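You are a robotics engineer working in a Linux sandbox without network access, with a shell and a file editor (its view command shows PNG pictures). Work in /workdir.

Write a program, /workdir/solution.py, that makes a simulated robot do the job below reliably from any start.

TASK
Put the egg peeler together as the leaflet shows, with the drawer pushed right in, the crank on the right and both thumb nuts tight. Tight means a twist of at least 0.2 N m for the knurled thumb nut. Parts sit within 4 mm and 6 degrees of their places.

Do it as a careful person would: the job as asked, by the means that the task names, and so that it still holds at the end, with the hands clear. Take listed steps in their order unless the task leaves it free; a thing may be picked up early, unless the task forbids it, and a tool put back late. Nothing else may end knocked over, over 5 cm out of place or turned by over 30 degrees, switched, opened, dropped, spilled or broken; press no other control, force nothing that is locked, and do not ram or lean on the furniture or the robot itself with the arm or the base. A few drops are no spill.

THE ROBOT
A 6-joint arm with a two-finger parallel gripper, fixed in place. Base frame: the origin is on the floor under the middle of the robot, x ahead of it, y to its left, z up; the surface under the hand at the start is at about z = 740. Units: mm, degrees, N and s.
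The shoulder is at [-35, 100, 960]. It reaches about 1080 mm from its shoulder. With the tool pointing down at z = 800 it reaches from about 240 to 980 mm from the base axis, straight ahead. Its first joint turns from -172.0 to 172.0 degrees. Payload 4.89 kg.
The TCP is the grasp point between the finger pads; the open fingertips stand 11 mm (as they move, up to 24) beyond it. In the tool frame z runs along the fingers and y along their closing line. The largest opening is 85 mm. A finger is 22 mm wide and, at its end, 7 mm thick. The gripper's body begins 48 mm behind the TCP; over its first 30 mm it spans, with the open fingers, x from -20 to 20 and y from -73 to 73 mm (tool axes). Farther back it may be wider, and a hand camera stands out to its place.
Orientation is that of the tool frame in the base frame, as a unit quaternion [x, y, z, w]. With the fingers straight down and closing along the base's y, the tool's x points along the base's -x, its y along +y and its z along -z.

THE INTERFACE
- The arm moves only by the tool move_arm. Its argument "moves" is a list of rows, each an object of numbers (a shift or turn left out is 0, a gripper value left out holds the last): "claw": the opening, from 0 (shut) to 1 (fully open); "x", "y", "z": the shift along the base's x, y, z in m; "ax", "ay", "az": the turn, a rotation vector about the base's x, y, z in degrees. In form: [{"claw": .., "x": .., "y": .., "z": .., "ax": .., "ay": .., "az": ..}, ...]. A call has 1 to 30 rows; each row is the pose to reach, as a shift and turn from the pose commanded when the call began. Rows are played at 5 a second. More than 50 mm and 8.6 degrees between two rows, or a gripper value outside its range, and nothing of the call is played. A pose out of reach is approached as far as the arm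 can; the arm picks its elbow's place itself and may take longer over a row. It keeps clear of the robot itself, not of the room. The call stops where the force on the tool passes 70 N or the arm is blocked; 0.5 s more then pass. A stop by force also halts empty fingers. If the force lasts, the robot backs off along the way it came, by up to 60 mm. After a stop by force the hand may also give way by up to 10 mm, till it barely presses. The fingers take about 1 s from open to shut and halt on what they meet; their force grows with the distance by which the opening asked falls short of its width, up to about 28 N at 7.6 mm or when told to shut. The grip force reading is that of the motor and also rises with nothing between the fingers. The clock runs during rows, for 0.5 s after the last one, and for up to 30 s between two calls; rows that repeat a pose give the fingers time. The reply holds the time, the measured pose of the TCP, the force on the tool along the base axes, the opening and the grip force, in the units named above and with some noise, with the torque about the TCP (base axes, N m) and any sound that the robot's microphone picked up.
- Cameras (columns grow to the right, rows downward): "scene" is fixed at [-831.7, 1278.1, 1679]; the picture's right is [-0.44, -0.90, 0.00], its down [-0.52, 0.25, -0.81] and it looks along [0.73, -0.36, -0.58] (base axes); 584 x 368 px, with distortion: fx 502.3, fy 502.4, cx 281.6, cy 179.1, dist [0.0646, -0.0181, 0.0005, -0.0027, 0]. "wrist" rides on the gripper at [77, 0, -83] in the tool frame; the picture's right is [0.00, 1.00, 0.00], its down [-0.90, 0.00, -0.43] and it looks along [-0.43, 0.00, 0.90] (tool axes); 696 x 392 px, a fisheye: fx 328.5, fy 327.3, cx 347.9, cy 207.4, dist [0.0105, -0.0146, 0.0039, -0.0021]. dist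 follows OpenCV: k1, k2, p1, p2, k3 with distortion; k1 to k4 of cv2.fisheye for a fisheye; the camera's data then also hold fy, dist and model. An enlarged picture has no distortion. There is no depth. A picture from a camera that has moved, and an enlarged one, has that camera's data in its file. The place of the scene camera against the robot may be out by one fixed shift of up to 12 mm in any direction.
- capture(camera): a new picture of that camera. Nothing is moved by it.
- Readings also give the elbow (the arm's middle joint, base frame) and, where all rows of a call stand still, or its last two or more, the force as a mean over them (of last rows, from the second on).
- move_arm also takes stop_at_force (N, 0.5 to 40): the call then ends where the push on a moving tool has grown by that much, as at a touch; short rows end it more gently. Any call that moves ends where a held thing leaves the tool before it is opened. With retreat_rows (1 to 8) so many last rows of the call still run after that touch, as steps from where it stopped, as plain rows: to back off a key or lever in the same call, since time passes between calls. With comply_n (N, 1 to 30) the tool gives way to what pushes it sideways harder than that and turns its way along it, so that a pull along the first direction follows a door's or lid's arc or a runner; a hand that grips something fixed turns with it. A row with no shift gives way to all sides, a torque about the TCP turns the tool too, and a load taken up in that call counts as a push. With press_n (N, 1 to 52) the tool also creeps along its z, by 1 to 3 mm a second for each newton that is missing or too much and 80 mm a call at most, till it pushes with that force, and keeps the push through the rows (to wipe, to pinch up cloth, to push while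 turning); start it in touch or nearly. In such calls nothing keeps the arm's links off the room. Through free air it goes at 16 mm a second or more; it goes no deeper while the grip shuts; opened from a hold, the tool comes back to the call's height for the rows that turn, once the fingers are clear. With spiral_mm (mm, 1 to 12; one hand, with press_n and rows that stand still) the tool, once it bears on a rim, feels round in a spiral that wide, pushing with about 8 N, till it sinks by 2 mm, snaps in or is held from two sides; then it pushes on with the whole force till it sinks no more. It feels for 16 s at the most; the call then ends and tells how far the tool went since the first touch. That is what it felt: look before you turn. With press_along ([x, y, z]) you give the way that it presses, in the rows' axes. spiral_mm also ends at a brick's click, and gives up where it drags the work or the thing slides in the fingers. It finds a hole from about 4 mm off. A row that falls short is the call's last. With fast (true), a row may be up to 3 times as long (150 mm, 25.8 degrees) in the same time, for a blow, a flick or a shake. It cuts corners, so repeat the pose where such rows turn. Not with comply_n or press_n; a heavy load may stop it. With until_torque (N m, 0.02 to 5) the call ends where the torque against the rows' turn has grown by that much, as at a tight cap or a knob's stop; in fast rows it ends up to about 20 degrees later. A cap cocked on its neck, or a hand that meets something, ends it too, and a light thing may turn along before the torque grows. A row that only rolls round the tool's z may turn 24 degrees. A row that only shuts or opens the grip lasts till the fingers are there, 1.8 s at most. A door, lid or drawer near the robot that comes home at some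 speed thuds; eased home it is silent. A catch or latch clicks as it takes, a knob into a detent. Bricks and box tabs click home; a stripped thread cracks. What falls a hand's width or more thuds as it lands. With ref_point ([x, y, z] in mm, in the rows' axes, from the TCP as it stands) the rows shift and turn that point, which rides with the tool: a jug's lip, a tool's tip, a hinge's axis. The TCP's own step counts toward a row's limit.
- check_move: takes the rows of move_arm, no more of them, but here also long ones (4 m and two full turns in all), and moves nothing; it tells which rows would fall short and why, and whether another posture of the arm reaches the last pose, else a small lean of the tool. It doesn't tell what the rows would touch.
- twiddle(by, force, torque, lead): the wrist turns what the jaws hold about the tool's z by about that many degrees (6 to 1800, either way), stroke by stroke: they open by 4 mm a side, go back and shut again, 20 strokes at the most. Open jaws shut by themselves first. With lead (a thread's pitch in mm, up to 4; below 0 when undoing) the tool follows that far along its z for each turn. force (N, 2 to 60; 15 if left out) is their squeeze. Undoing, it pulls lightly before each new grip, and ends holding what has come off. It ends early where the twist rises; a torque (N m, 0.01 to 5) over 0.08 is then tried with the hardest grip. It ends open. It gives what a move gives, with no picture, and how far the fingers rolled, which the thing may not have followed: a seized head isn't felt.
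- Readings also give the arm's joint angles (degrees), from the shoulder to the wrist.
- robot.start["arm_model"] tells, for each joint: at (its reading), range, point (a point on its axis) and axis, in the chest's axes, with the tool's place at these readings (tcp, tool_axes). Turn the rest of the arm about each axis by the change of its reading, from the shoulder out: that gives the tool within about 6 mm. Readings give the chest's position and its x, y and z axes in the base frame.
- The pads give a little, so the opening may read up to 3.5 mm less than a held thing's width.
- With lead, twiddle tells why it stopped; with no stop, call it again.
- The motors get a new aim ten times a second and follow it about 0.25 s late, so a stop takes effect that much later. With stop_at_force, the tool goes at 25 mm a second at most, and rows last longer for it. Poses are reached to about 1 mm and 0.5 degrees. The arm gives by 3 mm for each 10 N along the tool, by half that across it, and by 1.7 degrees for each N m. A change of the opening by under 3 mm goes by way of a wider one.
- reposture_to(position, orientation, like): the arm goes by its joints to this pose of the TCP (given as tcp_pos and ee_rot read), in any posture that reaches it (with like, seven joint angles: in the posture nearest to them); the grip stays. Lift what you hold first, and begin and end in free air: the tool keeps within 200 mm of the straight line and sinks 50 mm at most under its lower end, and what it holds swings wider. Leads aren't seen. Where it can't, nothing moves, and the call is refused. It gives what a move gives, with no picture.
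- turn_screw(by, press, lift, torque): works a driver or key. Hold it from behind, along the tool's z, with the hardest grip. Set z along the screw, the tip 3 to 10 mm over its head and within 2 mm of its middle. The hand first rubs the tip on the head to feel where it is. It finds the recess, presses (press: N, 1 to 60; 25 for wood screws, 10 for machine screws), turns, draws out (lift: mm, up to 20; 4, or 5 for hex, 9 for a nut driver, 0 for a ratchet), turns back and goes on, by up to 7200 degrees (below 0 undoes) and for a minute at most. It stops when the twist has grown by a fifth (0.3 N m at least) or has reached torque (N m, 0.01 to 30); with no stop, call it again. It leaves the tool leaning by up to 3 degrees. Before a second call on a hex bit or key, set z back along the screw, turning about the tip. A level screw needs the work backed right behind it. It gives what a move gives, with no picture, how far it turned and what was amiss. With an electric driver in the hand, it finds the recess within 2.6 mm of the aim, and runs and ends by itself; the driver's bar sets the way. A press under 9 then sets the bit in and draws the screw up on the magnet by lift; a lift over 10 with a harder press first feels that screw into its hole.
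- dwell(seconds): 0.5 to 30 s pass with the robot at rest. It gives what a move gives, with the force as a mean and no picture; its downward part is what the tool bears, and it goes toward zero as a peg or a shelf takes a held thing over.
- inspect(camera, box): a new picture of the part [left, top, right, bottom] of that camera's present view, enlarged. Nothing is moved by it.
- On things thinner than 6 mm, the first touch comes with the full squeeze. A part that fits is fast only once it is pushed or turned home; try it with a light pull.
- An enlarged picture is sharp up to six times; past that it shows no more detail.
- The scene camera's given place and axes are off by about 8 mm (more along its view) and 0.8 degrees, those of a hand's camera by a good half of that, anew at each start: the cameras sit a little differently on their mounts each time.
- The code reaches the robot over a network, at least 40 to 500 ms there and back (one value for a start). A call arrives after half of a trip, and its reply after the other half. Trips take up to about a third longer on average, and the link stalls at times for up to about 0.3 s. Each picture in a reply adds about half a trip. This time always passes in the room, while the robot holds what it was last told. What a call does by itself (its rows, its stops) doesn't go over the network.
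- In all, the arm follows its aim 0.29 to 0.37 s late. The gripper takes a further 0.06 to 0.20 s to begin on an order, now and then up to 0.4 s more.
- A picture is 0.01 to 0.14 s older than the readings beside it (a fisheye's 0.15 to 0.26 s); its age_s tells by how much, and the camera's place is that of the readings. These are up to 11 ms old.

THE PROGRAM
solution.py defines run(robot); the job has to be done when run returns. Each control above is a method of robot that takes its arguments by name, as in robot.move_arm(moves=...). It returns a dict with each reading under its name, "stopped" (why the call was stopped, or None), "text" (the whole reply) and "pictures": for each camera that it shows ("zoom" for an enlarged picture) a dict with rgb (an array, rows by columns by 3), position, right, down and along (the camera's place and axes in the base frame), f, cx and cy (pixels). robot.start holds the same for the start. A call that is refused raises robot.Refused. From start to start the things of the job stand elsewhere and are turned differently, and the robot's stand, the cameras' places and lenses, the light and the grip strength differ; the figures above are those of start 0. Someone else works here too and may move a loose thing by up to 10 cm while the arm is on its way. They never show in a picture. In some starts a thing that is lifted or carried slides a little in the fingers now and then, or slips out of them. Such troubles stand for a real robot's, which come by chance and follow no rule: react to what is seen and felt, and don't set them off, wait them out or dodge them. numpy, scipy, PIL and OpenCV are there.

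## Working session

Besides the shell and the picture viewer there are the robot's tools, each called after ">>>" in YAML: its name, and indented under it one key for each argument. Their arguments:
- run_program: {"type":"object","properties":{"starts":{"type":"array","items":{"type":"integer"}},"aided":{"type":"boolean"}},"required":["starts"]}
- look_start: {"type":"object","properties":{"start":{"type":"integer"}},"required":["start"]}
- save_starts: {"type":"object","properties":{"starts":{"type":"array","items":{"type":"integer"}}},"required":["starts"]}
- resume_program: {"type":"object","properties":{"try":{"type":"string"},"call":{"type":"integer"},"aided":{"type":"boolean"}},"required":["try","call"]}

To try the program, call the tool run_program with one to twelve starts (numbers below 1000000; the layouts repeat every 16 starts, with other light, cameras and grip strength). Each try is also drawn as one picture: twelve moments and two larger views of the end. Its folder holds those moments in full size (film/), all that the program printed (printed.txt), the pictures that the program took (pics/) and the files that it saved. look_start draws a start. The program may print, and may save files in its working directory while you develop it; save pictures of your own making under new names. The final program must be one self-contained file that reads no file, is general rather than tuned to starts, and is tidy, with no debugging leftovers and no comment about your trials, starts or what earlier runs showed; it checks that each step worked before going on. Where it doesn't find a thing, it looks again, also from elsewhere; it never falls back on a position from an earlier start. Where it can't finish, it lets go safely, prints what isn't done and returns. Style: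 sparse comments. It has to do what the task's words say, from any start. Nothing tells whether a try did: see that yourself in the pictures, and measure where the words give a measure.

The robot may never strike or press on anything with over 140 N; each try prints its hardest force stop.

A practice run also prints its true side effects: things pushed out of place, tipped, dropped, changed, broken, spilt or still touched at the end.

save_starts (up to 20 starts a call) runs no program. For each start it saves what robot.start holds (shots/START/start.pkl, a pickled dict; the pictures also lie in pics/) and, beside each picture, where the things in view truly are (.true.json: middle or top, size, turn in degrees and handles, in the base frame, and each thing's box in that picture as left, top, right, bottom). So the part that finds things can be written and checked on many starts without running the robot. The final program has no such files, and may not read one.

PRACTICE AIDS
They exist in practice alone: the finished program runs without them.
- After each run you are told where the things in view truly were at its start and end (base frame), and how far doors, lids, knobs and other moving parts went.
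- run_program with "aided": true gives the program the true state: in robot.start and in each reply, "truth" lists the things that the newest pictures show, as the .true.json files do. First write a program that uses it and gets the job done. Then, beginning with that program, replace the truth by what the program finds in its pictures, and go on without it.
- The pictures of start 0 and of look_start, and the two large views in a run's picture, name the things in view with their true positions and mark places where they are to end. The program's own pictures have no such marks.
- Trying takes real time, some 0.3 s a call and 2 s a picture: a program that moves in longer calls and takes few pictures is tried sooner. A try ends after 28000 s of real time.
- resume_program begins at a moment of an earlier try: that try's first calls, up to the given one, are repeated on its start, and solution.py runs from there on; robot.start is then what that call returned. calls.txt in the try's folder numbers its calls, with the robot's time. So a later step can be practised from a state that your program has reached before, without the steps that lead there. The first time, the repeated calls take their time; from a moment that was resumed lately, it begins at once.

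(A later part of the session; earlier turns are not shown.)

View /workdir/v/a.png

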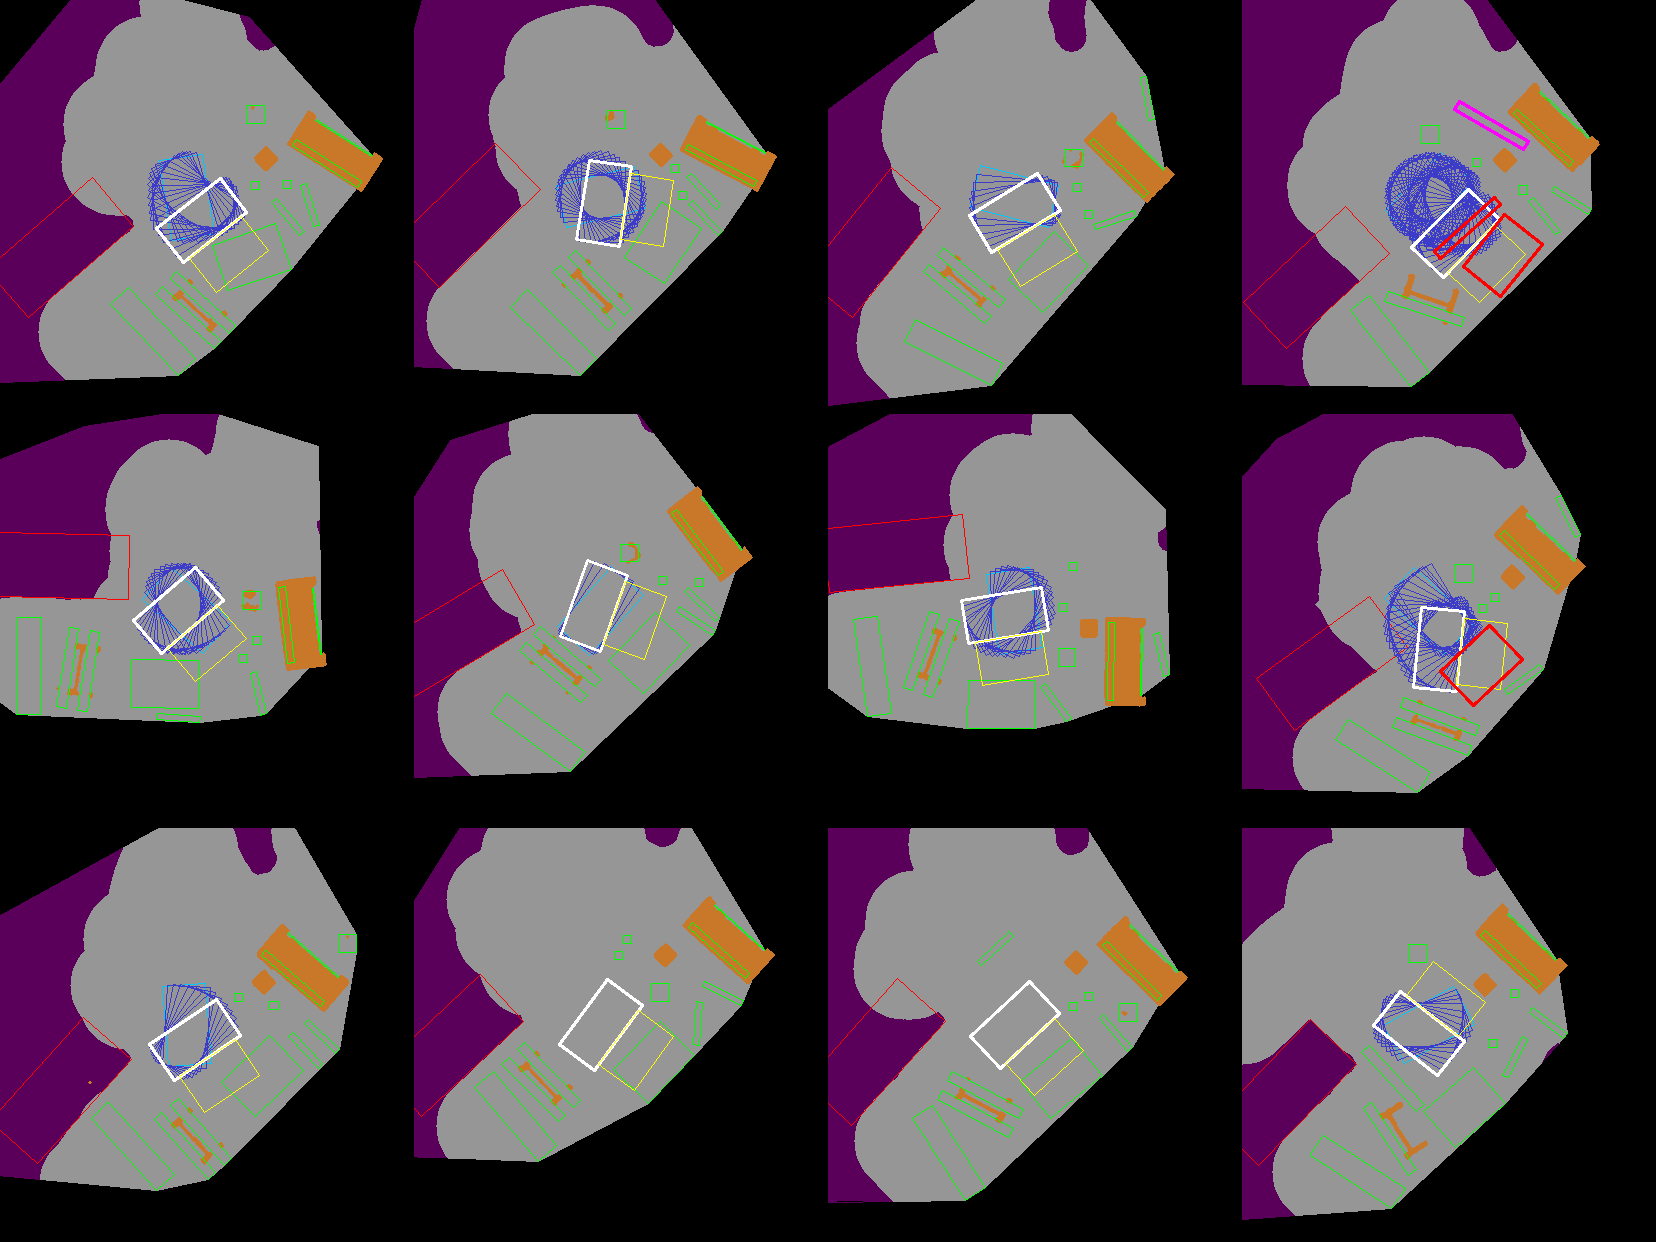

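```bash
cd /workdir; ls; wc -l src/*.py x/*.py; cat mk.sh; cat src/a_base.py src/b_shapes.py
```

```text
__pycache__
cal.pkl
dev.py
dim2.py
dim3.py
dimfit.py
ed.py
frame6.npy
geo.py
he6.npy
lay.py
lg.py
m.py
mfit.py
mk.sh
mount6.npy
pics
runs
shots
solution.py
src
src_all.py
start0
t1.py
t2.py
t3.py
t4.py
t5.py
t6.py
t7.py
t8.py
v
x
xlib.py
   95 src/a_base.py
  224 src/b_shapes.py
  169 src/c_vision.py
  251 src/d_find.py
  194 src/e_arm.py
  185 src/f_bench.py
  111 src/g_grips.py
  111 src/h_plan.py
  134 src/i_hand.py
  118 src/j_job.py
   71 x/collect.py
   60 x/devlog.py
   36 x/land.py
   25 x/spin.py
 1784 total
cd /workdir; cat src/[a-z]_*.py x/devlog.py > solution.py; python -m py_compile solution.py
"""Puts the egg peeler together in the leaflet's order, guided by the hand camera and by touch.

Lengths are in mm and angles in degrees. Poses are 4 x 4 matrices. The frame's own axes are
x to the right, y to the back and z up.
"""
import heapq
import itertools

import cv2
import numpy as np
from scipy import fft, ndimage
from scipy.spatial.transform import Rotation

X, Y, Z = np.eye(3)


class Trouble(Exception):
    """A step did not work."""


def pose(x=0.0, y=0.0, z=0.0, yaw=0.0, pitch=0.0, roll=0.0):
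    T = np.eye(4)
    T[:3, :3] = Rotation.from_euler('ZYX', [yaw, pitch, roll], degrees=True).as_matrix()
    T[:3, 3] = x, y, z
    return T


def twist(d):
    T = np.eye(4)
    T[:3, :3] = Rotation.from_rotvec(d[3:6], degrees=True).as_matrix()
    T[:3, 3] = d[:3]
    return T


def untwist(T):
    return np.r_[T[:3, 3], Rotation.from_matrix(T[:3, :3]).as_rotvec(degrees=True)]


def inv(T):
    return np.linalg.inv(T)


def apply(T, points):
    return np.asarray(points, float) @ T[:3, :3].T + T[:3, 3]


def raised(T, dz):
    return pose(z=dz) @ T


def norm(v):
    return np.linalg.norm(v, axis=-1)


def unit(v):
    return v / (norm(v)[..., None] + 1e-12)


def wrap(angle):
    return (angle + 180.0) % 360.0 - 180.0


def bearing(v):
    return float(np.degrees(np.arctan2(v[1], v[0])))


def heading(T):
    return bearing(T[:, 0])


def direction(angle):
    return np.array([np.cos(np.radians(angle)), np.sin(np.radians(angle)), 0.0])


def lean(T):
    return float(np.degrees(np.arccos(np.clip(abs(T[2, 2]), 0, 1))))


FINGERS_DOWN = np.diag([-1.0, 1.0, -1.0, 1.0])


def tool(point, yaw, pitch=0.0, roll=0.0):
    """Fingers down, the camera looking toward yaw; a pitch swings the fingertips that way."""
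    return pose(*point, yaw, -pitch, roll) @ FINGERS_DOWN


def tool_angles(T):
    yaw, pitch, roll = Rotation.from_matrix((T @ FINGERS_DOWN)[:3, :3]).as_euler('ZYX', degrees=True)
    return np.array([yaw, -pitch, roll])


def tip_length(gap):
    """How far the fingertips stand beyond the TCP at this opening."""
    return float(np.interp(gap, [0, 17, 34, 51, 68, 85], [23.9, 24.4, 23.3, 20.8, 17.2, 11.1]))


# ---------------------------------------------------------------- shapes

class Shape:
    """Edges that show in a picture, and the solids that hide them. Edges added while by_hue is set ignore shading."""

    def __init__(self, name, step=4.0):
        self.name, self.step, self.by_hue, self.hues = name, step, False, np.zeros(0, bool)
        self.points, self.tangents, self.radii = np.zeros((0, 3)), np.zeros((0, 3)), np.zeros(0)
        self.boxes, self.rods = [], []

    def curve(self, points, tangents, radius=0.0):
        self.points = np.vstack([self.points, points])
        self.tangents = np.vstack([self.tangents, unit(np.broadcast_to(tangents, np.shape(points)))])
        self.radii = np.r_[self.radii, np.full(len(points), radius)]
        self.hues = np.r_[self.hues, np.full(len(points), self.by_hue)]

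    def line(self, a, b, radius=0.0, step=None):
        a, b = np.array(a, float), np.array(b, float)
        n = max(1, int(round(norm(b - a) / (step or self.step))))
        self.curve(a + np.outer((np.arange(n) + 0.5) / n, b - a), b - a, radius)

    def path(self, corners, step=None):
        for a, b in zip(corners, corners[1:]):
            self.line(a, b, step=step)

    def ring(self, centre, radius, axes=(X, Y), span=(0, 360), tube=0.0, step=1.5):
        n = max(2, int(radius * np.radians(span[1] - span[0]) / step))
        t = np.radians(span[0] + (np.arange(n) + 0.5) / n * (span[1] - span[0]))[:, None]
        u, v = axes
        self.curve(centre + radius * (np.cos(t) * u + np.sin(t) * v), np.cos(t) * v - np.sin(t) * u, tube)

    def solid(self, x, y, z):
        self.boxes.append(np.sort(np.array([x, y, z], float), axis=1).T)

    def block(self, x, y, z, step=None):
        self.solid(x, y, z)
        for a, b in itertools.combinations(itertools.product(x, y, z), 2):
            if np.count_nonzero(np.subtract(a, b)) == 1:
                self.line(a, b, step=step)

    def rod(self, a, b, radius, step=None):
        self.rods.append((np.array(a, float), np.array(b, float), radius))
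        self.line(a, b, radius, step)

    def hides(self, points, eye, skin=0.35):
        ray = eye - points
        ray[np.abs(ray) < 1e-9] = 1e-9
        hidden = np.zeros(len(points), bool)
        for low, high in self.boxes:
            t0, t1 = (low + skin - points) / ray, (high - skin - points) / ray
            hidden |= np.minimum(t0, t1).max(1).clip(0) < np.maximum(t0, t1).min(1).clip(None, 1)
        for a, b, radius in self.rods:
            axis, length = unit(b - a), norm(b - a)
            h, dh = (points - a) @ axis, ray @ axis + 1e-9
            p, d = points - a - np.outer(h, axis), ray - np.outer(dh, axis)
            dd, pd = (d * d).sum(1) + 1e-9, (p * d).sum(1)
            root = np.sqrt((pd ** 2 - dd * ((p * p).sum(1) - (radius - skin) ** 2)).clip(0))
            t0, t1 = (skin - h) / dh, (length - skin - h) / dh
            first = np.maximum((-pd - root) / dd, np.minimum(t0, t1)).clip(0)
            hidden |= first < np.minimum((-pd + root) / dd, np.maximum(t0, t1)).clip(None, 1)
        return hidden

    def outline(self, eye):
        """The edge points seen from eye, with their tangents; a tube gives its two flanks."""
        tube = self.radii > 0
        centres, along, radius = self.points[tube], self.tangents[tube], self.radii[tube, None]
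        toward = eye - centres
        toward -= along * (toward * along).sum(1, keepdims=True)
        sine = (radius / (norm(toward)[:, None] + 1e-9)).clip(0, 1)
        near = centres + radius * sine * unit(toward)
        side = radius * np.sqrt(1 - sine ** 2) * np.cross(along, unit(toward))
        points = np.vstack([self.points[~tube], near + side, near - side])
        tangents = np.vstack([self.tangents[~tube], along, along])
        seen = ~self.hides(points, eye) & (np.abs((tangents * unit(eye - points)).sum(1)) < 0.96)
        return points[seen], tangents[seen], np.r_[self.hues[~tube], self.hues[tube], self.hues[tube]][seen]


WALL_TOP, WALL_IN, WALL_OUT, HALF_DEPTH, FLOOR = 125.0, 103.0, 120.9, 64.9, 8.0
FRONT_TOP, BACK_TOP, PANEL_IN, OPENING_TOP = 98.0, 100.0, 61.2, 48.3
POST_X, POST_Y, STUD_TOP, PIN_TOP = 112.0, 55.0, 155.0, 145.0
ROLLER_Y, ROLLER_SLOT, SPIRAL_Y, SPIRAL_SLOT, SLOT_HALF = 16.5, 81.4, 39.0, 108.2, 4.6
GUARD_Y, GUARD_SEAT, CRANK = -40.0, 93.0, 45.0


def frame_shape():
    s = Shape('frame', step=5.0)
    profile, teeth, start = [(-HALF_DEPTH, 0), (-HALF_DEPTH, WALL_TOP)], [], -HALF_DEPTH
    for y, bottom in ((-ROLLER_Y, ROLLER_SLOT), (ROLLER_Y, ROLLER_SLOT), (SPIRAL_Y, SPIRAL_SLOT)):
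        a, b = y - SLOT_HALF, y + SLOT_HALF
        profile += [(a - 2, WALL_TOP), (a, WALL_TOP - 3), (a, bottom), (b, bottom), (b, WALL_TOP - 3),
                    (b + 2, WALL_TOP)]
        teeth += [((start, a), WALL_TOP - 1), ((a - 1, b + 1), bottom)]
        start = b
    profile += [(HALF_DEPTH, WALL_TOP), (HALF_DEPTH, 0)]
    teeth.append(((start, HALF_DEPTH), WALL_TOP - 1))
    for side in (-1, 1):
        inner, outer, x = side * WALL_IN, side * WALL_OUT, side * POST_X
        s.path([(inner, y, z or BACK_TOP) for y, z in profile], step=3)
        s.path([(outer, y, z) for y, z in profile], step=3)
        for y, z in profile[1:-1]:
            if z != WALL_TOP - 3:
                s.line((inner, y, z), (outer, y, z), step=3)
        for span, top in teeth:
            s.solid((inner, outer), span, (0, top))
        for rib in (-1, 1):
            s.block((inner, side * 91), (GUARD_Y + rib * 2.6, GUARD_Y + rib * 5.4), (GUARD_SEAT, WALL_TOP))
        s.rod((x, -POST_Y, WALL_TOP), (x, -POST_Y, STUD_TOP - 1), 2.9, 2)
        s.ring(np.array([x, -POST_Y, STUD_TOP]), 2.1)
        s.rod((x, POST_Y, WALL_TOP), (x, POST_Y, PIN_TOP - 4), 3.0, 2)
    for y, z in ((-HALF_DEPTH, OPENING_TOP), (-HALF_DEPTH, FRONT_TOP), (-PANEL_IN, FRONT_TOP),
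                 (PANEL_IN, BACK_TOP), (HALF_DEPTH, BACK_TOP)):
        s.line((-WALL_IN, y, z), (WALL_IN, y, z))
    span = (-WALL_IN, WALL_IN)
    s.solid(span, (-HALF_DEPTH, -PANEL_IN), (OPENING_TOP, FRONT_TOP))
    s.solid(span, (PANEL_IN, HALF_DEPTH), (0, BACK_TOP))
    s.solid(span, (-HALF_DEPTH, HALF_DEPTH), (0, FLOOR))
    return s


def drawer_shape():
    s, rim = Shape('shell drawer', step=5.0), 33.6
    for inset in (0.0, 2.5):
        for a, b in itertools.product((-1, 1), repeat=2):
            start = bearing((a, b)) - 45
            s.ring(np.array([92 * a, 53 * b, rim]), 8 - inset, span=(start, start + 90), step=3)
        for a in (-1, 1):
            s.line((-92, a * (61 - inset), rim), (92, a * (61 - inset), rim))
            s.line((a * (100 - inset), -53, rim), (a * (100 - inset), 53, rim))
    for a in (-1, 1):
        s.solid((-96, 96), (a * 58.5, a * 61), (0, rim))
        s.solid((a * 97.5, a * 100), (-57, 57), (0, rim))
    for z in (16, 26):
        for a, b in (((-18, -62), (-18, -80)), ((18, -62), (18, -80)), ((-17, -81), (17, -81))):
            s.line((*a, z), (*b, z), 2, 1.5)
    s.solid((-19.6, 19.6), (-82.6, -60), (14.4, 27.6))
    s.solid((-97, 97), (-58, 58), (0, 2.5))
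    return s


def roller_shape():
    s = Shape('rubber roller')
    for side in (-1, 1):
        s.rod((side * 98, 0, 0), (side * 118, 0, 0), 4.0, 2.5)
    s.by_hue = True
    s.rod((-98, 0, 0), (98, 0, 0), 15.0, 3)
    for side in (-1, 1):
        s.ring(side * 98 * X, 15.0, (Y, Z))
    return s


def spiral_shape():
    """The shaft lies along x with the crank at +x; the crank's arm points along -y."""
    s = Shape('feed spiral')
    s.rod((-118.5, 0, 0), (124.5, 0, 0), 3.5, 3)
    s.ring(-118.5 * X, 3.5, (Y, Z))
    x, rate, radius = np.arange(-91, 92, 1.5), 2 * np.pi / 37.2, 13.4
    t = x * rate + 1.62
    s.curve(np.c_[x, radius * np.cos(t), radius * np.sin(t)],
            np.c_[np.ones_like(x), -radius * rate * np.sin(t), radius * rate * np.cos(t)], 1.65)
    s.block((124.5, 128), (-51.5, 6.5), (-6.5, 6.5), 3)
    s.rod((138, -CRANK, 0), (164, -CRANK, 0), 8.7, 1.5)
    return s


def bar_shape():
    s = Shape('bearing bar', step=3.0)
    s.block((-65, 65), (-9, 9), (0, 16))
    for x, radius in ((-POST_Y, 3.6), (0, 4.4), (POST_Y, 3.6)):
        s.ring(np.array([x, 0, 16]), radius, step=1)
    return s


def nut_shape():
    s = Shape('thumb nut')
    s.rod((0, 0, 4), (0, 0, 14.5), 12.3, 1)
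    s.ring(14.7 * Z, 12.3)
    s.ring(14.7 * Z, 3.5, step=1)
    return s


def guard_shape():
    s = Shape('splash guard')
    s.block((-100, 100), (-1.8, 1.8), (0, 75), 4)
    return s


def pipe_shape():
    s = Shape('spray pipe')
    for side in (-1, 1):
        s.rod((side * POST_X, 0, 0), (side * POST_X, 0, 56), 3.85, 2.5)
        s.rod((side * 11, 0, 68.3), (side * 100, 0, 68.3), 3.85)
        s.ring(np.array([side * 99.7, 0, 56]), 12.3, (side * X, Z), (0, 90), 3.85)
    s.rod((0, 0, 63), (0, 0, 89), 9.6, 2)
    s.ring(89 * Z, 9.6)
    s.ring(89 * Z, 6.6, step=1)
    return s


def funnel_shape():
    s = Shape('water funnel')
    s.rod((0, 0, 33), (0, 0, 66), 26.3, 2)
    s.rod((0, 0, 0), (0, 0, 18), 5, 2)
    s.ring(66 * Z, 26.9, step=2.5)
    s.ring(66 * Z, 24.8, step=5)
    s.ring(33 * Z, 26.3, step=2.5)
    return s


def hand_shape(gap):
    s, tip = Shape('hand'), tip_length(gap)
    for side in (-1, 1):
        y = side * gap / 2
        s.solid((-12, 12), (y - side, y + side * 8), (tip - 40, tip + 1))
        s.solid((-9, 9), (y, y + side * 15), (tip - 50, tip - 5))
        s.solid((-16, 16), (y - side * 2, y + side * 30), (tip - 60, tip - 36))
        s.solid((-21, 21), (side * min(gap / 2, 14), side * 75), (-90, tip - 55))
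        s.solid((-21, 21), (0, side * 75), (-90, -46))
    return s


FRAME, DRAWER, ROLLER, SPIRAL = frame_shape(), drawer_shape(), roller_shape(), spiral_shape()
BAR, NUT, GUARD, PIPE, FUNNEL = bar_shape(), nut_shape(), guard_shape(), pipe_shape(), funnel_shape()
```

```bash
cd /workdir; cat src/c_vision.py src/d_find.py
```

```text
# ---------------------------------------------------------------- fitting shapes to pictures

CAMERA = np.array([[0, -0.9025, -0.4308, 77], [1, 0, 0, 0], [0, -0.4308, 0.9025, -83], [0, 0, 0, 1]])


class View:
    """A picture with its camera; mount is the error of the camera's seat, in its own axes."""

    def __init__(self, picture, hand=None, gap=85.0, mount=np.eye(4)):
        self.rgb, self.hand, self.gap = np.asarray(picture['rgb']), hand, gap
        self.given = np.eye(4)
        axes = np.array([picture['right'], picture['down'], picture['along']], float).T
        self.given[:3, :3], self.given[:3, 3] = Rotation.from_matrix(axes).as_matrix(), picture['position']
        self.focal = np.array([picture['f'], picture.get('fy', picture['f'])], float)
        self.centre = np.array([picture['cx'], picture['cy']], float)
        self.model, self.dist = picture.get('model'), picture.get('dist')
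        self.T = self.given @ mount
        self.tones = np.log(cv2.GaussianBlur(self.rgb.astype(np.float32), (0, 0), 0.9) + 25)

    @property
    def eye(self):
        return self.T[:3, 3]

    def pixels(self, v):
        k = self.dist
        if self.model == 'fisheye':
            r = norm(v[..., :2]) + 1e-9
            t = np.arctan2(r, v[..., 2]).clip(0, 1.3)
            xy = v[..., :2] * (t * np.polyval([*k[3::-1], 1], t * t) / r)[..., None]
        else:
            xy = v[..., :2] / v[..., 2:].clip(1e-3)
            if self.model:
                xy = xy * np.polyval([k[1], k[0], 1], (xy * xy).sum(-1).clip(0, 1.5))[..., None]
        return xy * self.focal + self.centre

    def project(self, points):
        return self.pixels(apply(inv(self.T), points))

    def rays(self, uv):
        bent, k = (np.asarray(uv, float) - self.centre) / self.focal, self.dist
        size = r = norm(bent) + 1e-9
        if self.model:
            for _ in range(5):
                r = size / np.polyval([*k[3::-1], 1] if self.model == 'fisheye' else [k[1], k[0], 1], r * r)
        t = r if self.model == 'fisheye' else np.arctan(r)
        return np.concatenate([bent * (np.sin(t) / size)[..., None], np.cos(t)[..., None]], -1) @ self.T[:3, :3].T

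    def on_level(self, uv, z):
        rays = self.rays(uv)
        return self.eye + rays * ((z - self.eye[2]) / np.minimum(rays[..., 2], -0.02))[..., None]

    def inside(self, uv, margin=3.0):
        height, width = self.rgb.shape[:2]
        ok = (uv > margin).all(-1) & (uv[..., 0] < width - 1 - margin) & (uv[..., 1] < height - 1 - margin)
        return ok & (norm((uv - self.centre) / self.focal) < 1.0) if self.model == 'fisheye' else ok

    def hidden(self, points, others=()):
        hidden = np.zeros(len(points), bool)
        hand = [] if self.hand is None else [(hand_shape(self.gap), self.hand)]
        for shape, T in [*others, *hand]:
            hidden |= shape.hides(apply(inv(T), points), apply(inv(T), self.eye))
        return hidden


def sample(image, uv):
    uv = uv.astype(np.float32)
    return cv2.remap(image, uv[..., 0], uv[..., 1], cv2.INTER_LINEAR, borderMode=cv2.BORDER_REPLICATE)


class Probes:
    """Edge strength across each visible edge point of a shape, and how the point moves with the pose."""

    def __init__(self, shape, T, view, reach, others=(), thin=1):
        points, tangents, hues = (a[::thin] for a in shape.outline(apply(inv(T), view.eye)))
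        world = apply(T, points)
        keep = view.inside(view.project(world)) & ~view.hidden(world, others)
        points, tangents, hues = points[keep], tangents[keep], hues[keep]
        self.count = len(points)
        if not self.count:
            return
        M = inv(view.T) @ T
        local = apply(M, points)
        self.uv = view.pixels(local)
        along = unit(view.pixels(local + 0.1 * tangents @ M[:3, :3].T) - self.uv)
        self.across = along[:, ::-1] * [1, -1]
        slope = np.stack([((view.pixels(local + 0.01 * e) - self.uv) * self.across).sum(1) * 100
                          for e in (X, Y, Z)], 1)
        self.scale = norm(slope)
        own = slope @ M[:3, :3]
        self.by_pose = np.c_[own, np.radians(np.cross(points, own))]
        self.by_mount = -np.c_[slope, np.radians(np.cross(local, slope))]
        self.half = int(np.clip(reach * np.median(self.scale), 4, 150))
        steps = np.arange(-self.half - 1, self.half + 2)[None, :, None]
        line = self.uv[:, None] + steps * self.across[:, None]
        strips = np.array([sample(view.tones, line + k * along[:, None]) for k in (-1.5, 0, 1.5)])
        strips[:, hues] = 2.5 * (strips[:, hues] - 0.9 * strips[:, hues].mean(-1, keepdims=True))
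        a, b, c = strips
        mean = (a + b + c) / 3
        self.slope = norm(mean[:, 2:] - mean[:, :-2]) / 2
        clean = (self.slope - 0.5 * norm(c - a)[:, 1:-1] / 3).clip(0) * view.inside(line[:, 1:-1], 1)
        self.strength = clean ** 2 / (clean ** 2 + 0.022 ** 2)

    def offsets(self, spread):
        """The nearest good edge to each point, in pixels, and its weight."""
        g = self.slope
        peak = (g[:, 1:-1] >= g[:, :-2]) & (g[:, 1:-1] > g[:, 2:])
        steps = np.arange(1 - self.half, self.half)
        merit = peak * self.strength[:, 1:-1] * g[:, 1:-1] ** 0.3 / (1 + (steps / spread[:, None]) ** 2)
        rows, best = np.arange(self.count), merit.argmax(1)
        left, mid, right = (g[rows, best + k] for k in range(3))
        fine = (0.5 * (left - right) / (left - 2 * mid + right - 1e-9)).clip(-0.5, 0.5)
        return steps[best] + fine, self.strength[rows, best + 1] * peak[rows, best]


class Fit:
    def __init__(self, T, support=0.0, count=0, sigma=np.full(6, np.inf), mount=None):
        self.T, self.support, self.count, self.sigma, self.mount = T, support, count, sigma, mount


def scan(shape, T, views, spans, steps, others=()):
    """The pose on a grid about T at which most edge points meet an edge."""
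    grid = np.array(list(itertools.product(*(np.arange(-int(s / h), int(s / h) + 1) * h
                                             for s, h in zip(spans, steps)))), np.float32)
    lever = np.radians(norm(shape.points).max())
    reach, blur = norm(spans[:3]) + lever * norm(spans[3:]), 0.4 * max(steps[:3])
    total = np.zeros(len(grid))
    for view in views:
        p = Probes(shape, T, view, reach, others, max(1, len(shape.points) // 250))
        if p.count:
            width = max(1, int(round(blur * np.median(p.scale))))
            peaks = p.strength * (p.slope >= ndimage.maximum_filter1d(p.slope, 3, axis=1))
            soft = ndimage.gaussian_filter1d(ndimage.maximum_filter1d(peaks, 2 * width + 1, axis=1), width, axis=1)
            soft = np.pad(soft - 0.5 * ndimage.uniform_filter1d(soft, 12 * width + 1, axis=1), ((0, 0), (1, 1)))
            at = np.rint(grid @ p.by_pose.T.astype(np.float32) + p.half + 1).astype(np.int32).clip(0, 2 * p.half + 2)
            total += soft[np.arange(p.count), at].sum(1)
    total -= 1e-3 * norm(grid)
    return T @ twist(grid[total.argmax()].astype(float))


def refine(shape, T, views, freedom, others=(), spreads=(2.0, 1.2, 0.7, 0.4, 0.3, 0.3), mount=None):
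    """Least squares on the edges. freedom holds each axis's prior spread; a given mount is fitted too."""
    weight = 1 / np.maximum(np.r_[freedom, [8] * 3, [1] * 3], 1e-3) ** 2
    size, start, fit = 6 if mount is None else 12, T, Fit(T)
    for spread in spreads:
        rows, errors, weights, hits = [], [], [], []
        for view in views:
            p = Probes(shape, T, view, 3 * spread, others)
            if p.count:
                wide = np.maximum(spread * p.scale, 0.7)
                offset, good = p.offsets(wide)
                rows.append(np.c_[p.by_pose, p.by_mount][:, :size])
                errors.append(offset)
                weights.append(good / (1 + (offset / wide) ** 2) ** 2 / (4 * wide ** 2))
                hits.append(good * (np.abs(offset) < np.maximum(0.6 * p.scale, 1.0)))
        if not rows:
            return Fit(T)
        J, e, w, hit = map(np.concatenate, (rows, errors, weights, hits))
        drift = np.r_[untwist(inv(start) @ T), np.zeros(6) if mount is None else untwist(mount)]
        H = J.T @ (J * w[:, None]) + np.diag(weight[:size])
        d = np.linalg.solve(H, J.T @ (w * e) - (weight * drift)[:size])
        T = T @ twist(d)
        if mount is not None:
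            mount = mount @ twist(d[6:])
            for view in views:
                view.T = view.given @ mount
        fit = Fit(T, float(hit.mean()), len(hit), np.sqrt(np.diag(np.linalg.inv(H))), mount)
    return fit


# ---------------------------------------------------------------- finding things on the table

class Grid:
    def __init__(self, points, margin, cell):
        points = np.asarray(points)[..., :2].reshape(-1, 2)
        self.cell, self.low = cell, points.min(0) - margin
        self.size = np.ceil((points.max(0) + margin - self.low) / cell).astype(int)
        self.xy = self.low + cell * np.stack(np.indices(self.size), -1)

    def level(self, z):
        return np.dstack([self.xy, np.full(self.size, z)])

    def index(self, points):
        i = np.rint((np.asarray(points)[..., :2] - self.low) / self.cell).astype(int).clip(0, self.size - 1)
        return i[..., 0], i[..., 1]

    def hull(self, points):
        mask = np.zeros(self.size, np.uint8)
        cells = np.rint((np.asarray(points)[:, :2] - self.low) / self.cell).astype(np.int32)
        return cv2.fillConvexPoly(mask, cv2.convexHull(cells[:, ::-1].copy()), 1) > 0

    def distance(self, mask):
        return ndimage.distance_transform_edt(~mask) * self.cell


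def rectangle(x, y):
    return np.array([(a, b, 0.0) for a, b in itertools.product(x, y)])


def footprint(shape, T, margin=0.0):
    low, high = (shape.points - shape.radii[:, None]).min(0), (shape.points + shape.radii[:, None]).max(0)
    for a, b, _ in shape.rods:
        low, high = np.min([low, a, b], 0), np.max([high, a, b], 0)
    return apply(T, list(itertools.product(*zip(low - margin, high + margin))))


def tints(image):
    return np.dstack([image[..., 0] - image[..., 1], image[..., 2] - image[..., 1], image.mean(2)])


def paint(colours, low, high):
    """How well colours, as redness, blueness and lightness against the table's, lie in a range."""
    outside = np.maximum(np.subtract(low, colours), colours - high).clip(0) / [0.05, 0.07, 0.15]
    return (1 - norm(outside)).clip(0)


BLUE = (-0.5, 0.13, -0.7), (-0.18, 0.33, 0.4)
WHITE = (-0.06, -0.05, 0.17), (0.04, 0.1, 1.0)
CREAM = (0.01, -0.26, 0.0), (0.12, -0.12, 0.8)
DARK = (-0.08, -0.04, -1.6), (0.04, 0.1, -0.25)
BRASS = (-0.02, -1.3, -1.0), (0.28, -0.38, 0.7)
GREEN = (-0.4, -0.2, -0.6), (-0.07, 0.03, 0.4)
COPPER = (0.22, -0.6, -0.9), (0.6, -0.15, 0.3)
WOOD = (0.12, -0.45, -1.0), (0.4, -0.13, 0.5)
GREY = (-0.035, -0.06, -0.45), (0.06, 0.04, 0.6)


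class Kind:
    """A sort of part: how it rests on the table, and the level and spots by which it is found."""

    def __init__(self, shape, count, rests, level, colour, spots, period=180, least=0.25, on_table=None):
        self.shape, self.count, self.rests, self.level = shape, count, rests, level
        self.colour, self.spots, self.period, self.least = colour, np.array(spots, float), period, least
        self.on_table = rests[0] if on_table is None else on_table


def spots_along(xs, y, z):
    return [(x, y, z) for x in xs]


def spots_round(radius, z):
    return [radius * direction(a) + z * Z for a in range(0, 360, 45)]


HANDLE_SPOTS = spots_along((-30, -10, 0, 10, 30), -74, 28)
KINDS = {kind.shape: kind for kind in (
    Kind(FUNNEL, 1, [pose(z=2.5)], 68.5, BRASS, spots_round(20, 66), 0, on_table=pose()),
    Kind(DRAWER, 1, [pose()], 33.6, WHITE, spots_along((-50, 0, 50), -15, 30) + spots_along((-50, 0, 50), 15, 30)),
    Kind(ROLLER, 2, [pose(z=18)], 18, CREAM, spots_along(range(-80, 81, 20), 0, 8), on_table=pose(z=15)),
    Kind(PIPE, 1, [pose(z=6)], 74.3, COPPER, spots_along((-90, -60, -30, 30, 60, 90), 0, 68.3)),
    Kind(GUARD, 1, [pose(z=6)], 81, GREEN, spots_along(range(-80, 81, 20), 0, 55)),
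    Kind(BAR, 2, [pose()], 16, DARK, spots_along((-40, -27, -14, 14, 27, 40), 0, 14), least=0.4),
    Kind(SPIRAL, 1, [pose(z=15, roll=8), pose(z=15, roll=172)], 15, DARK, spots_along((144, 151, 158), -CRANK, 0), 360),
    Kind(NUT, 2, [pose()], 14.7, BRASS, spots_round(8, 14), 0, 0.45))}


class Survey:
    """Whole pictures of the table from several places."""

    def __init__(self, views, table, middle):
        self.views, self.table, self.colours, self.clear = views, table, [], []
        for view in views:
            uv = np.stack(np.indices(view.rgb.shape[:2])[::-1], -1)
            far = view.on_level(uv[::4, ::4], table)
            hand = view.hidden(far.reshape(-1, 3)).reshape(far.shape[:2])
            clear = view.inside(uv) & ~ndimage.binary_dilation(hand).repeat(4, 0).repeat(4, 1)[:len(uv), :uv.shape[1]]
            colours = tints(view.tones)
            seen = clear[::4, ::4]
            near = norm(far - middle)[seen]
            grey = colours[::4, ::4][seen][near <= max(400, np.percentile(near, 15))]
            self.colours.append(colours - np.median(grey, 0))
            self.clear.append(clear.astype(np.float32))

    def mask(self, points):
        for view, clear in zip(self.views, self.clear):
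            uv = view.project(points).clip(-2000, 2000).astype(np.int32)
            cv2.fillConvexPoly(clear, cv2.convexHull(uv), 0)

    def layers(self, points):
        """Each picture's colours at the points, with how well it sees them."""
        for view, colours, clear in zip(self.views, self.colours, self.clear):
            uv = view.project(points)
            yield sample(colours, uv), sample(clear, uv) * (400 / norm(points - view.eye).clip(300)) ** 4

    def share(self, points, colour):
        good, total = 0.0, 0.02
        for colours, weight in self.layers(points):
            good, total = good + weight * paint(colours, *colour), total + weight
        return good / total

    def edges(self, grid, z):
        """Edges that lie on a level, as complex numbers of twice their normal's angle."""
        field, total = 0.0, 0.1
        for colours, weight in self.layers(grid.level(z)):
            gx, gy = np.gradient(colours * [1.3, 0.8, 1.0], axis=(0, 1))
            square = ((gx + 1j * gy) ** 2).sum(2)
            weight = ndimage.minimum_filter(weight, 3)
            field, total = field + weight * square / (np.abs(square) + 0.04 ** 2), total + weight
        return (field / total).astype(np.complex64)

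    def guesses(self, kind, grid, allowed, number):
        """The poses at which the part's outline from above best meets the edges and colours."""
        field = self.edges(grid, self.table + kind.level) * allowed
        height = apply(kind.rests[0], kind.spots)[:, 2].mean()
        colour = self.share(grid.level(self.table + height), kind.colour).astype(np.float32) * allowed
        maps = [np.ascontiguousarray(m) for m in (field.real, field.imag, colour)]
        best, which, poses = np.full(grid.size, -1.0, np.float32), np.zeros(grid.size, int), []
        for rest in kind.rests:
            points, tangents, _ = kind.shape.outline(apply(inv(rest), (1, 1, 3000)))
            level = (np.abs(apply(rest, points)[:, 2] - kind.level) < 15) & (np.abs(tangents @ rest[2, :3]) < 0.6)
            points, tangents = points[level], tangents[level]
            size = norm(points[:, :2]).max()
            half = int(size / grid.cell) + 3
            if not poses:
                shape = [fft.next_fast_len(n + half, True) for n in grid.size]
                maps = fft.rfft2(maps, shape)
            for yaw in np.arange(0, kind.period or 1e-3, np.degrees(1.4 * grid.cell / size)):
                T, stamp = pose(yaw=yaw) @ rest, np.zeros((3, *shape), np.float32)
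                angle = 2 * np.arctan2(*(tangents @ T[1::-1, :3].T).T)
                for layer, where, values in zip(stamp, (points, points, kind.spots),
                                                (-np.cos(angle), -np.sin(angle), 0.3)):
                    np.add.at(layer, tuple(-np.rint(apply(T, where)[:, :2] / grid.cell).astype(int).T),
                              values / len(where))
                score = fft.irfft2((maps * fft.rfft2(stamp)).sum(0), shape)[:grid.size[0], :grid.size[1]]
                which[score > best] = len(poses)
                best = np.maximum(best, score)
                poses.append(T)
        for _ in range(number):
            at = np.unravel_index(best.argmax(), best.shape)
            yield pose(*grid.xy[at], self.table) @ poses[which[at]]
            best[norm(grid.xy - grid.xy[at]) < 18] = -1

    def find(self, kind, grid, allowed, others=(), spare=2):
        """Fits of that sort of part, the likeliest first, each with its merit."""
        found = []
        for T in self.guesses(kind, grid, allowed, spare + kind.count):
            views = [view for view, clear in zip(self.views, self.clear) if sample(clear, view.project(T[None, None, :3, 3]))]
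            views = sorted(views, key=lambda view: norm(view.eye - T[:3, 3]))[:4]
            if kind.shape is DRAWER:
                T = max(T, T @ pose(yaw=180), key=lambda T: self.contrast(apply(T, HANDLE_SPOTS)))
            T = scan(kind.shape, T, views, (15, 4, 3, 0, 0, 2 * bool(kind.period)), (1.5, 1, 3, 1, 1, 1), others)
            fit = refine(kind.shape, T, views, (3, 3, 3, 0.1, 0.1, 2), others, (1.5, 1.0, 0.7))
            fit.merit = fit.support * (0.4 + 0.6 * self.share(apply(fit.T, kind.spots)[None], kind.colour).mean())
            found.append(fit)
        return sorted(found, key=lambda fit: -fit.merit)

    def parts(self, wanted, grid, allowed, others=()):
        """The (shape, pose) of the wanted shapes that are seen."""
        found, allowed = [], allowed.copy()
        for shape, kind in KINDS.items():
            left = wanted.count(shape)
            for fit in self.find(kind, grid, allowed, [*others, *found]) if left else ():
                if left and fit.merit > kind.least and allowed[grid.index(fit.T[:3, 3])]:
                    found.append((shape, fit.T))
                    allowed &= ~grid.hull(footprint(shape, fit.T, 4))
                    left -= 1
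        return found

    def bare(self, grid):
        """Where some picture shows a wide stretch of smooth grey table."""
        votes = np.zeros(grid.size)
        for colours, weight in self.layers(grid.level(self.table)):
            gx, gy = np.gradient(colours, axis=(0, 1))
            smooth = np.hypot(norm(gx), norm(gy)) < 0.045
            labels, _ = ndimage.label(ndimage.binary_opening(smooth & (paint(colours, *GREY) > 0.5) & (weight > 0.1)))
            votes += (labels > 0) & (np.bincount(labels.ravel())[labels] * grid.cell ** 2 > 5000)
        return votes > 0

    def contrast(self, points):
        """How much lighter the middle points are than the two outer ones."""
        light, total = 0.0, 1e-3
        for colours, weight in self.layers(points[None]):
            light += weight.min() * (np.median(colours[0, 1:-1, 2]) - colours[0, [0, -1], 2].max())
            total += weight.min()
        return light / total

    def frame(self, grid):
        """The rough place of the largest blue thing, if it has the frame's size; front and back are not told apart."""
        blue = np.min([self.share(grid.level(self.table + z), BLUE) for z in (5, 50, 95)], 0) > 0.45
        labels, count = ndimage.label(ndimage.binary_opening(blue, iterations=3))
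        if not count:
            return None
        cells = grid.xy[labels == 1 + np.bincount(labels.ravel())[1:].argmax()]
        if len(cells) * grid.cell ** 2 < 0.5 * 4 * WALL_OUT * HALF_DEPTH:
            return None
        centre, (a, b), angle = cv2.minAreaRect(cells.astype(np.float32))
        return pose(*centre, self.table, angle + (0 if a > b else 90))


def place_frame(rough, view, reach=24):
    """The frame in one picture, from a rough guess."""
    fits = []
    for turn in (0, 180):
        T = scan(FRAME, rough @ pose(yaw=turn), [view], (reach, reach, 6, 0, 0, 12), (2.5, 2.5, 6, 1, 1, 1.5))
        fits.append(refine(FRAME, T, [view], (9, 9, 9, 1, 1, 3), spreads=(3, 2, 1.5, 1.0, 0.7, 0.4, 0.3)))
    return max(fits, key=lambda fit: fit.support)


def calibrate(rough, views, wide):
    """The frame's pose and the camera's seat, from pictures that look at the frame from different sides."""
    first = max((place_frame(rough, view) for view in views[:3]), key=lambda fit: fit.support)
    rows, sides, good = [], [], []
    for view in views:
        T = scan(FRAME, first.T, [view], (18, 18, 12, 0, 0, 0), (2, 2, 3, 1, 1, 1))
        fit = refine(FRAME, T, [view], (9, 9, 9, 1, 1, 1), spreads=(2, 1.5, 1.0, 0.7, 0.4, 0.3))
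        if fit.support > 0.7 * first.support:
            R, arm = view.given[:3, :3], fit.T[:3, 3] - view.eye
            rows.append(np.c_[np.eye(3), -R, np.radians(np.cross(arm, R.T).T)])
            sides.append(fit.T[:3, 3])
            good.append(view)
    if len(good) < 3:
        return Fit(first.T)
    prior = np.c_[np.zeros((6, 3)), np.diag([0.03] * 3 + [0.5] * 3)]
    d = np.linalg.lstsq(np.vstack([*rows, prior]), np.r_[np.ravel(sides), np.zeros(6)], rcond=None)[0]
    fit = Fit(pose(*d[:3], heading(first.T)), mount=twist(d[3:]))
    for used in (good, good + wide):
        for view in used:
            view.T = view.given @ fit.mount
        fit = refine(FRAME, fit.T, used, (5, 5, 5, 0.01, 0.01, 2), mount=fit.mount)
    return fit
```

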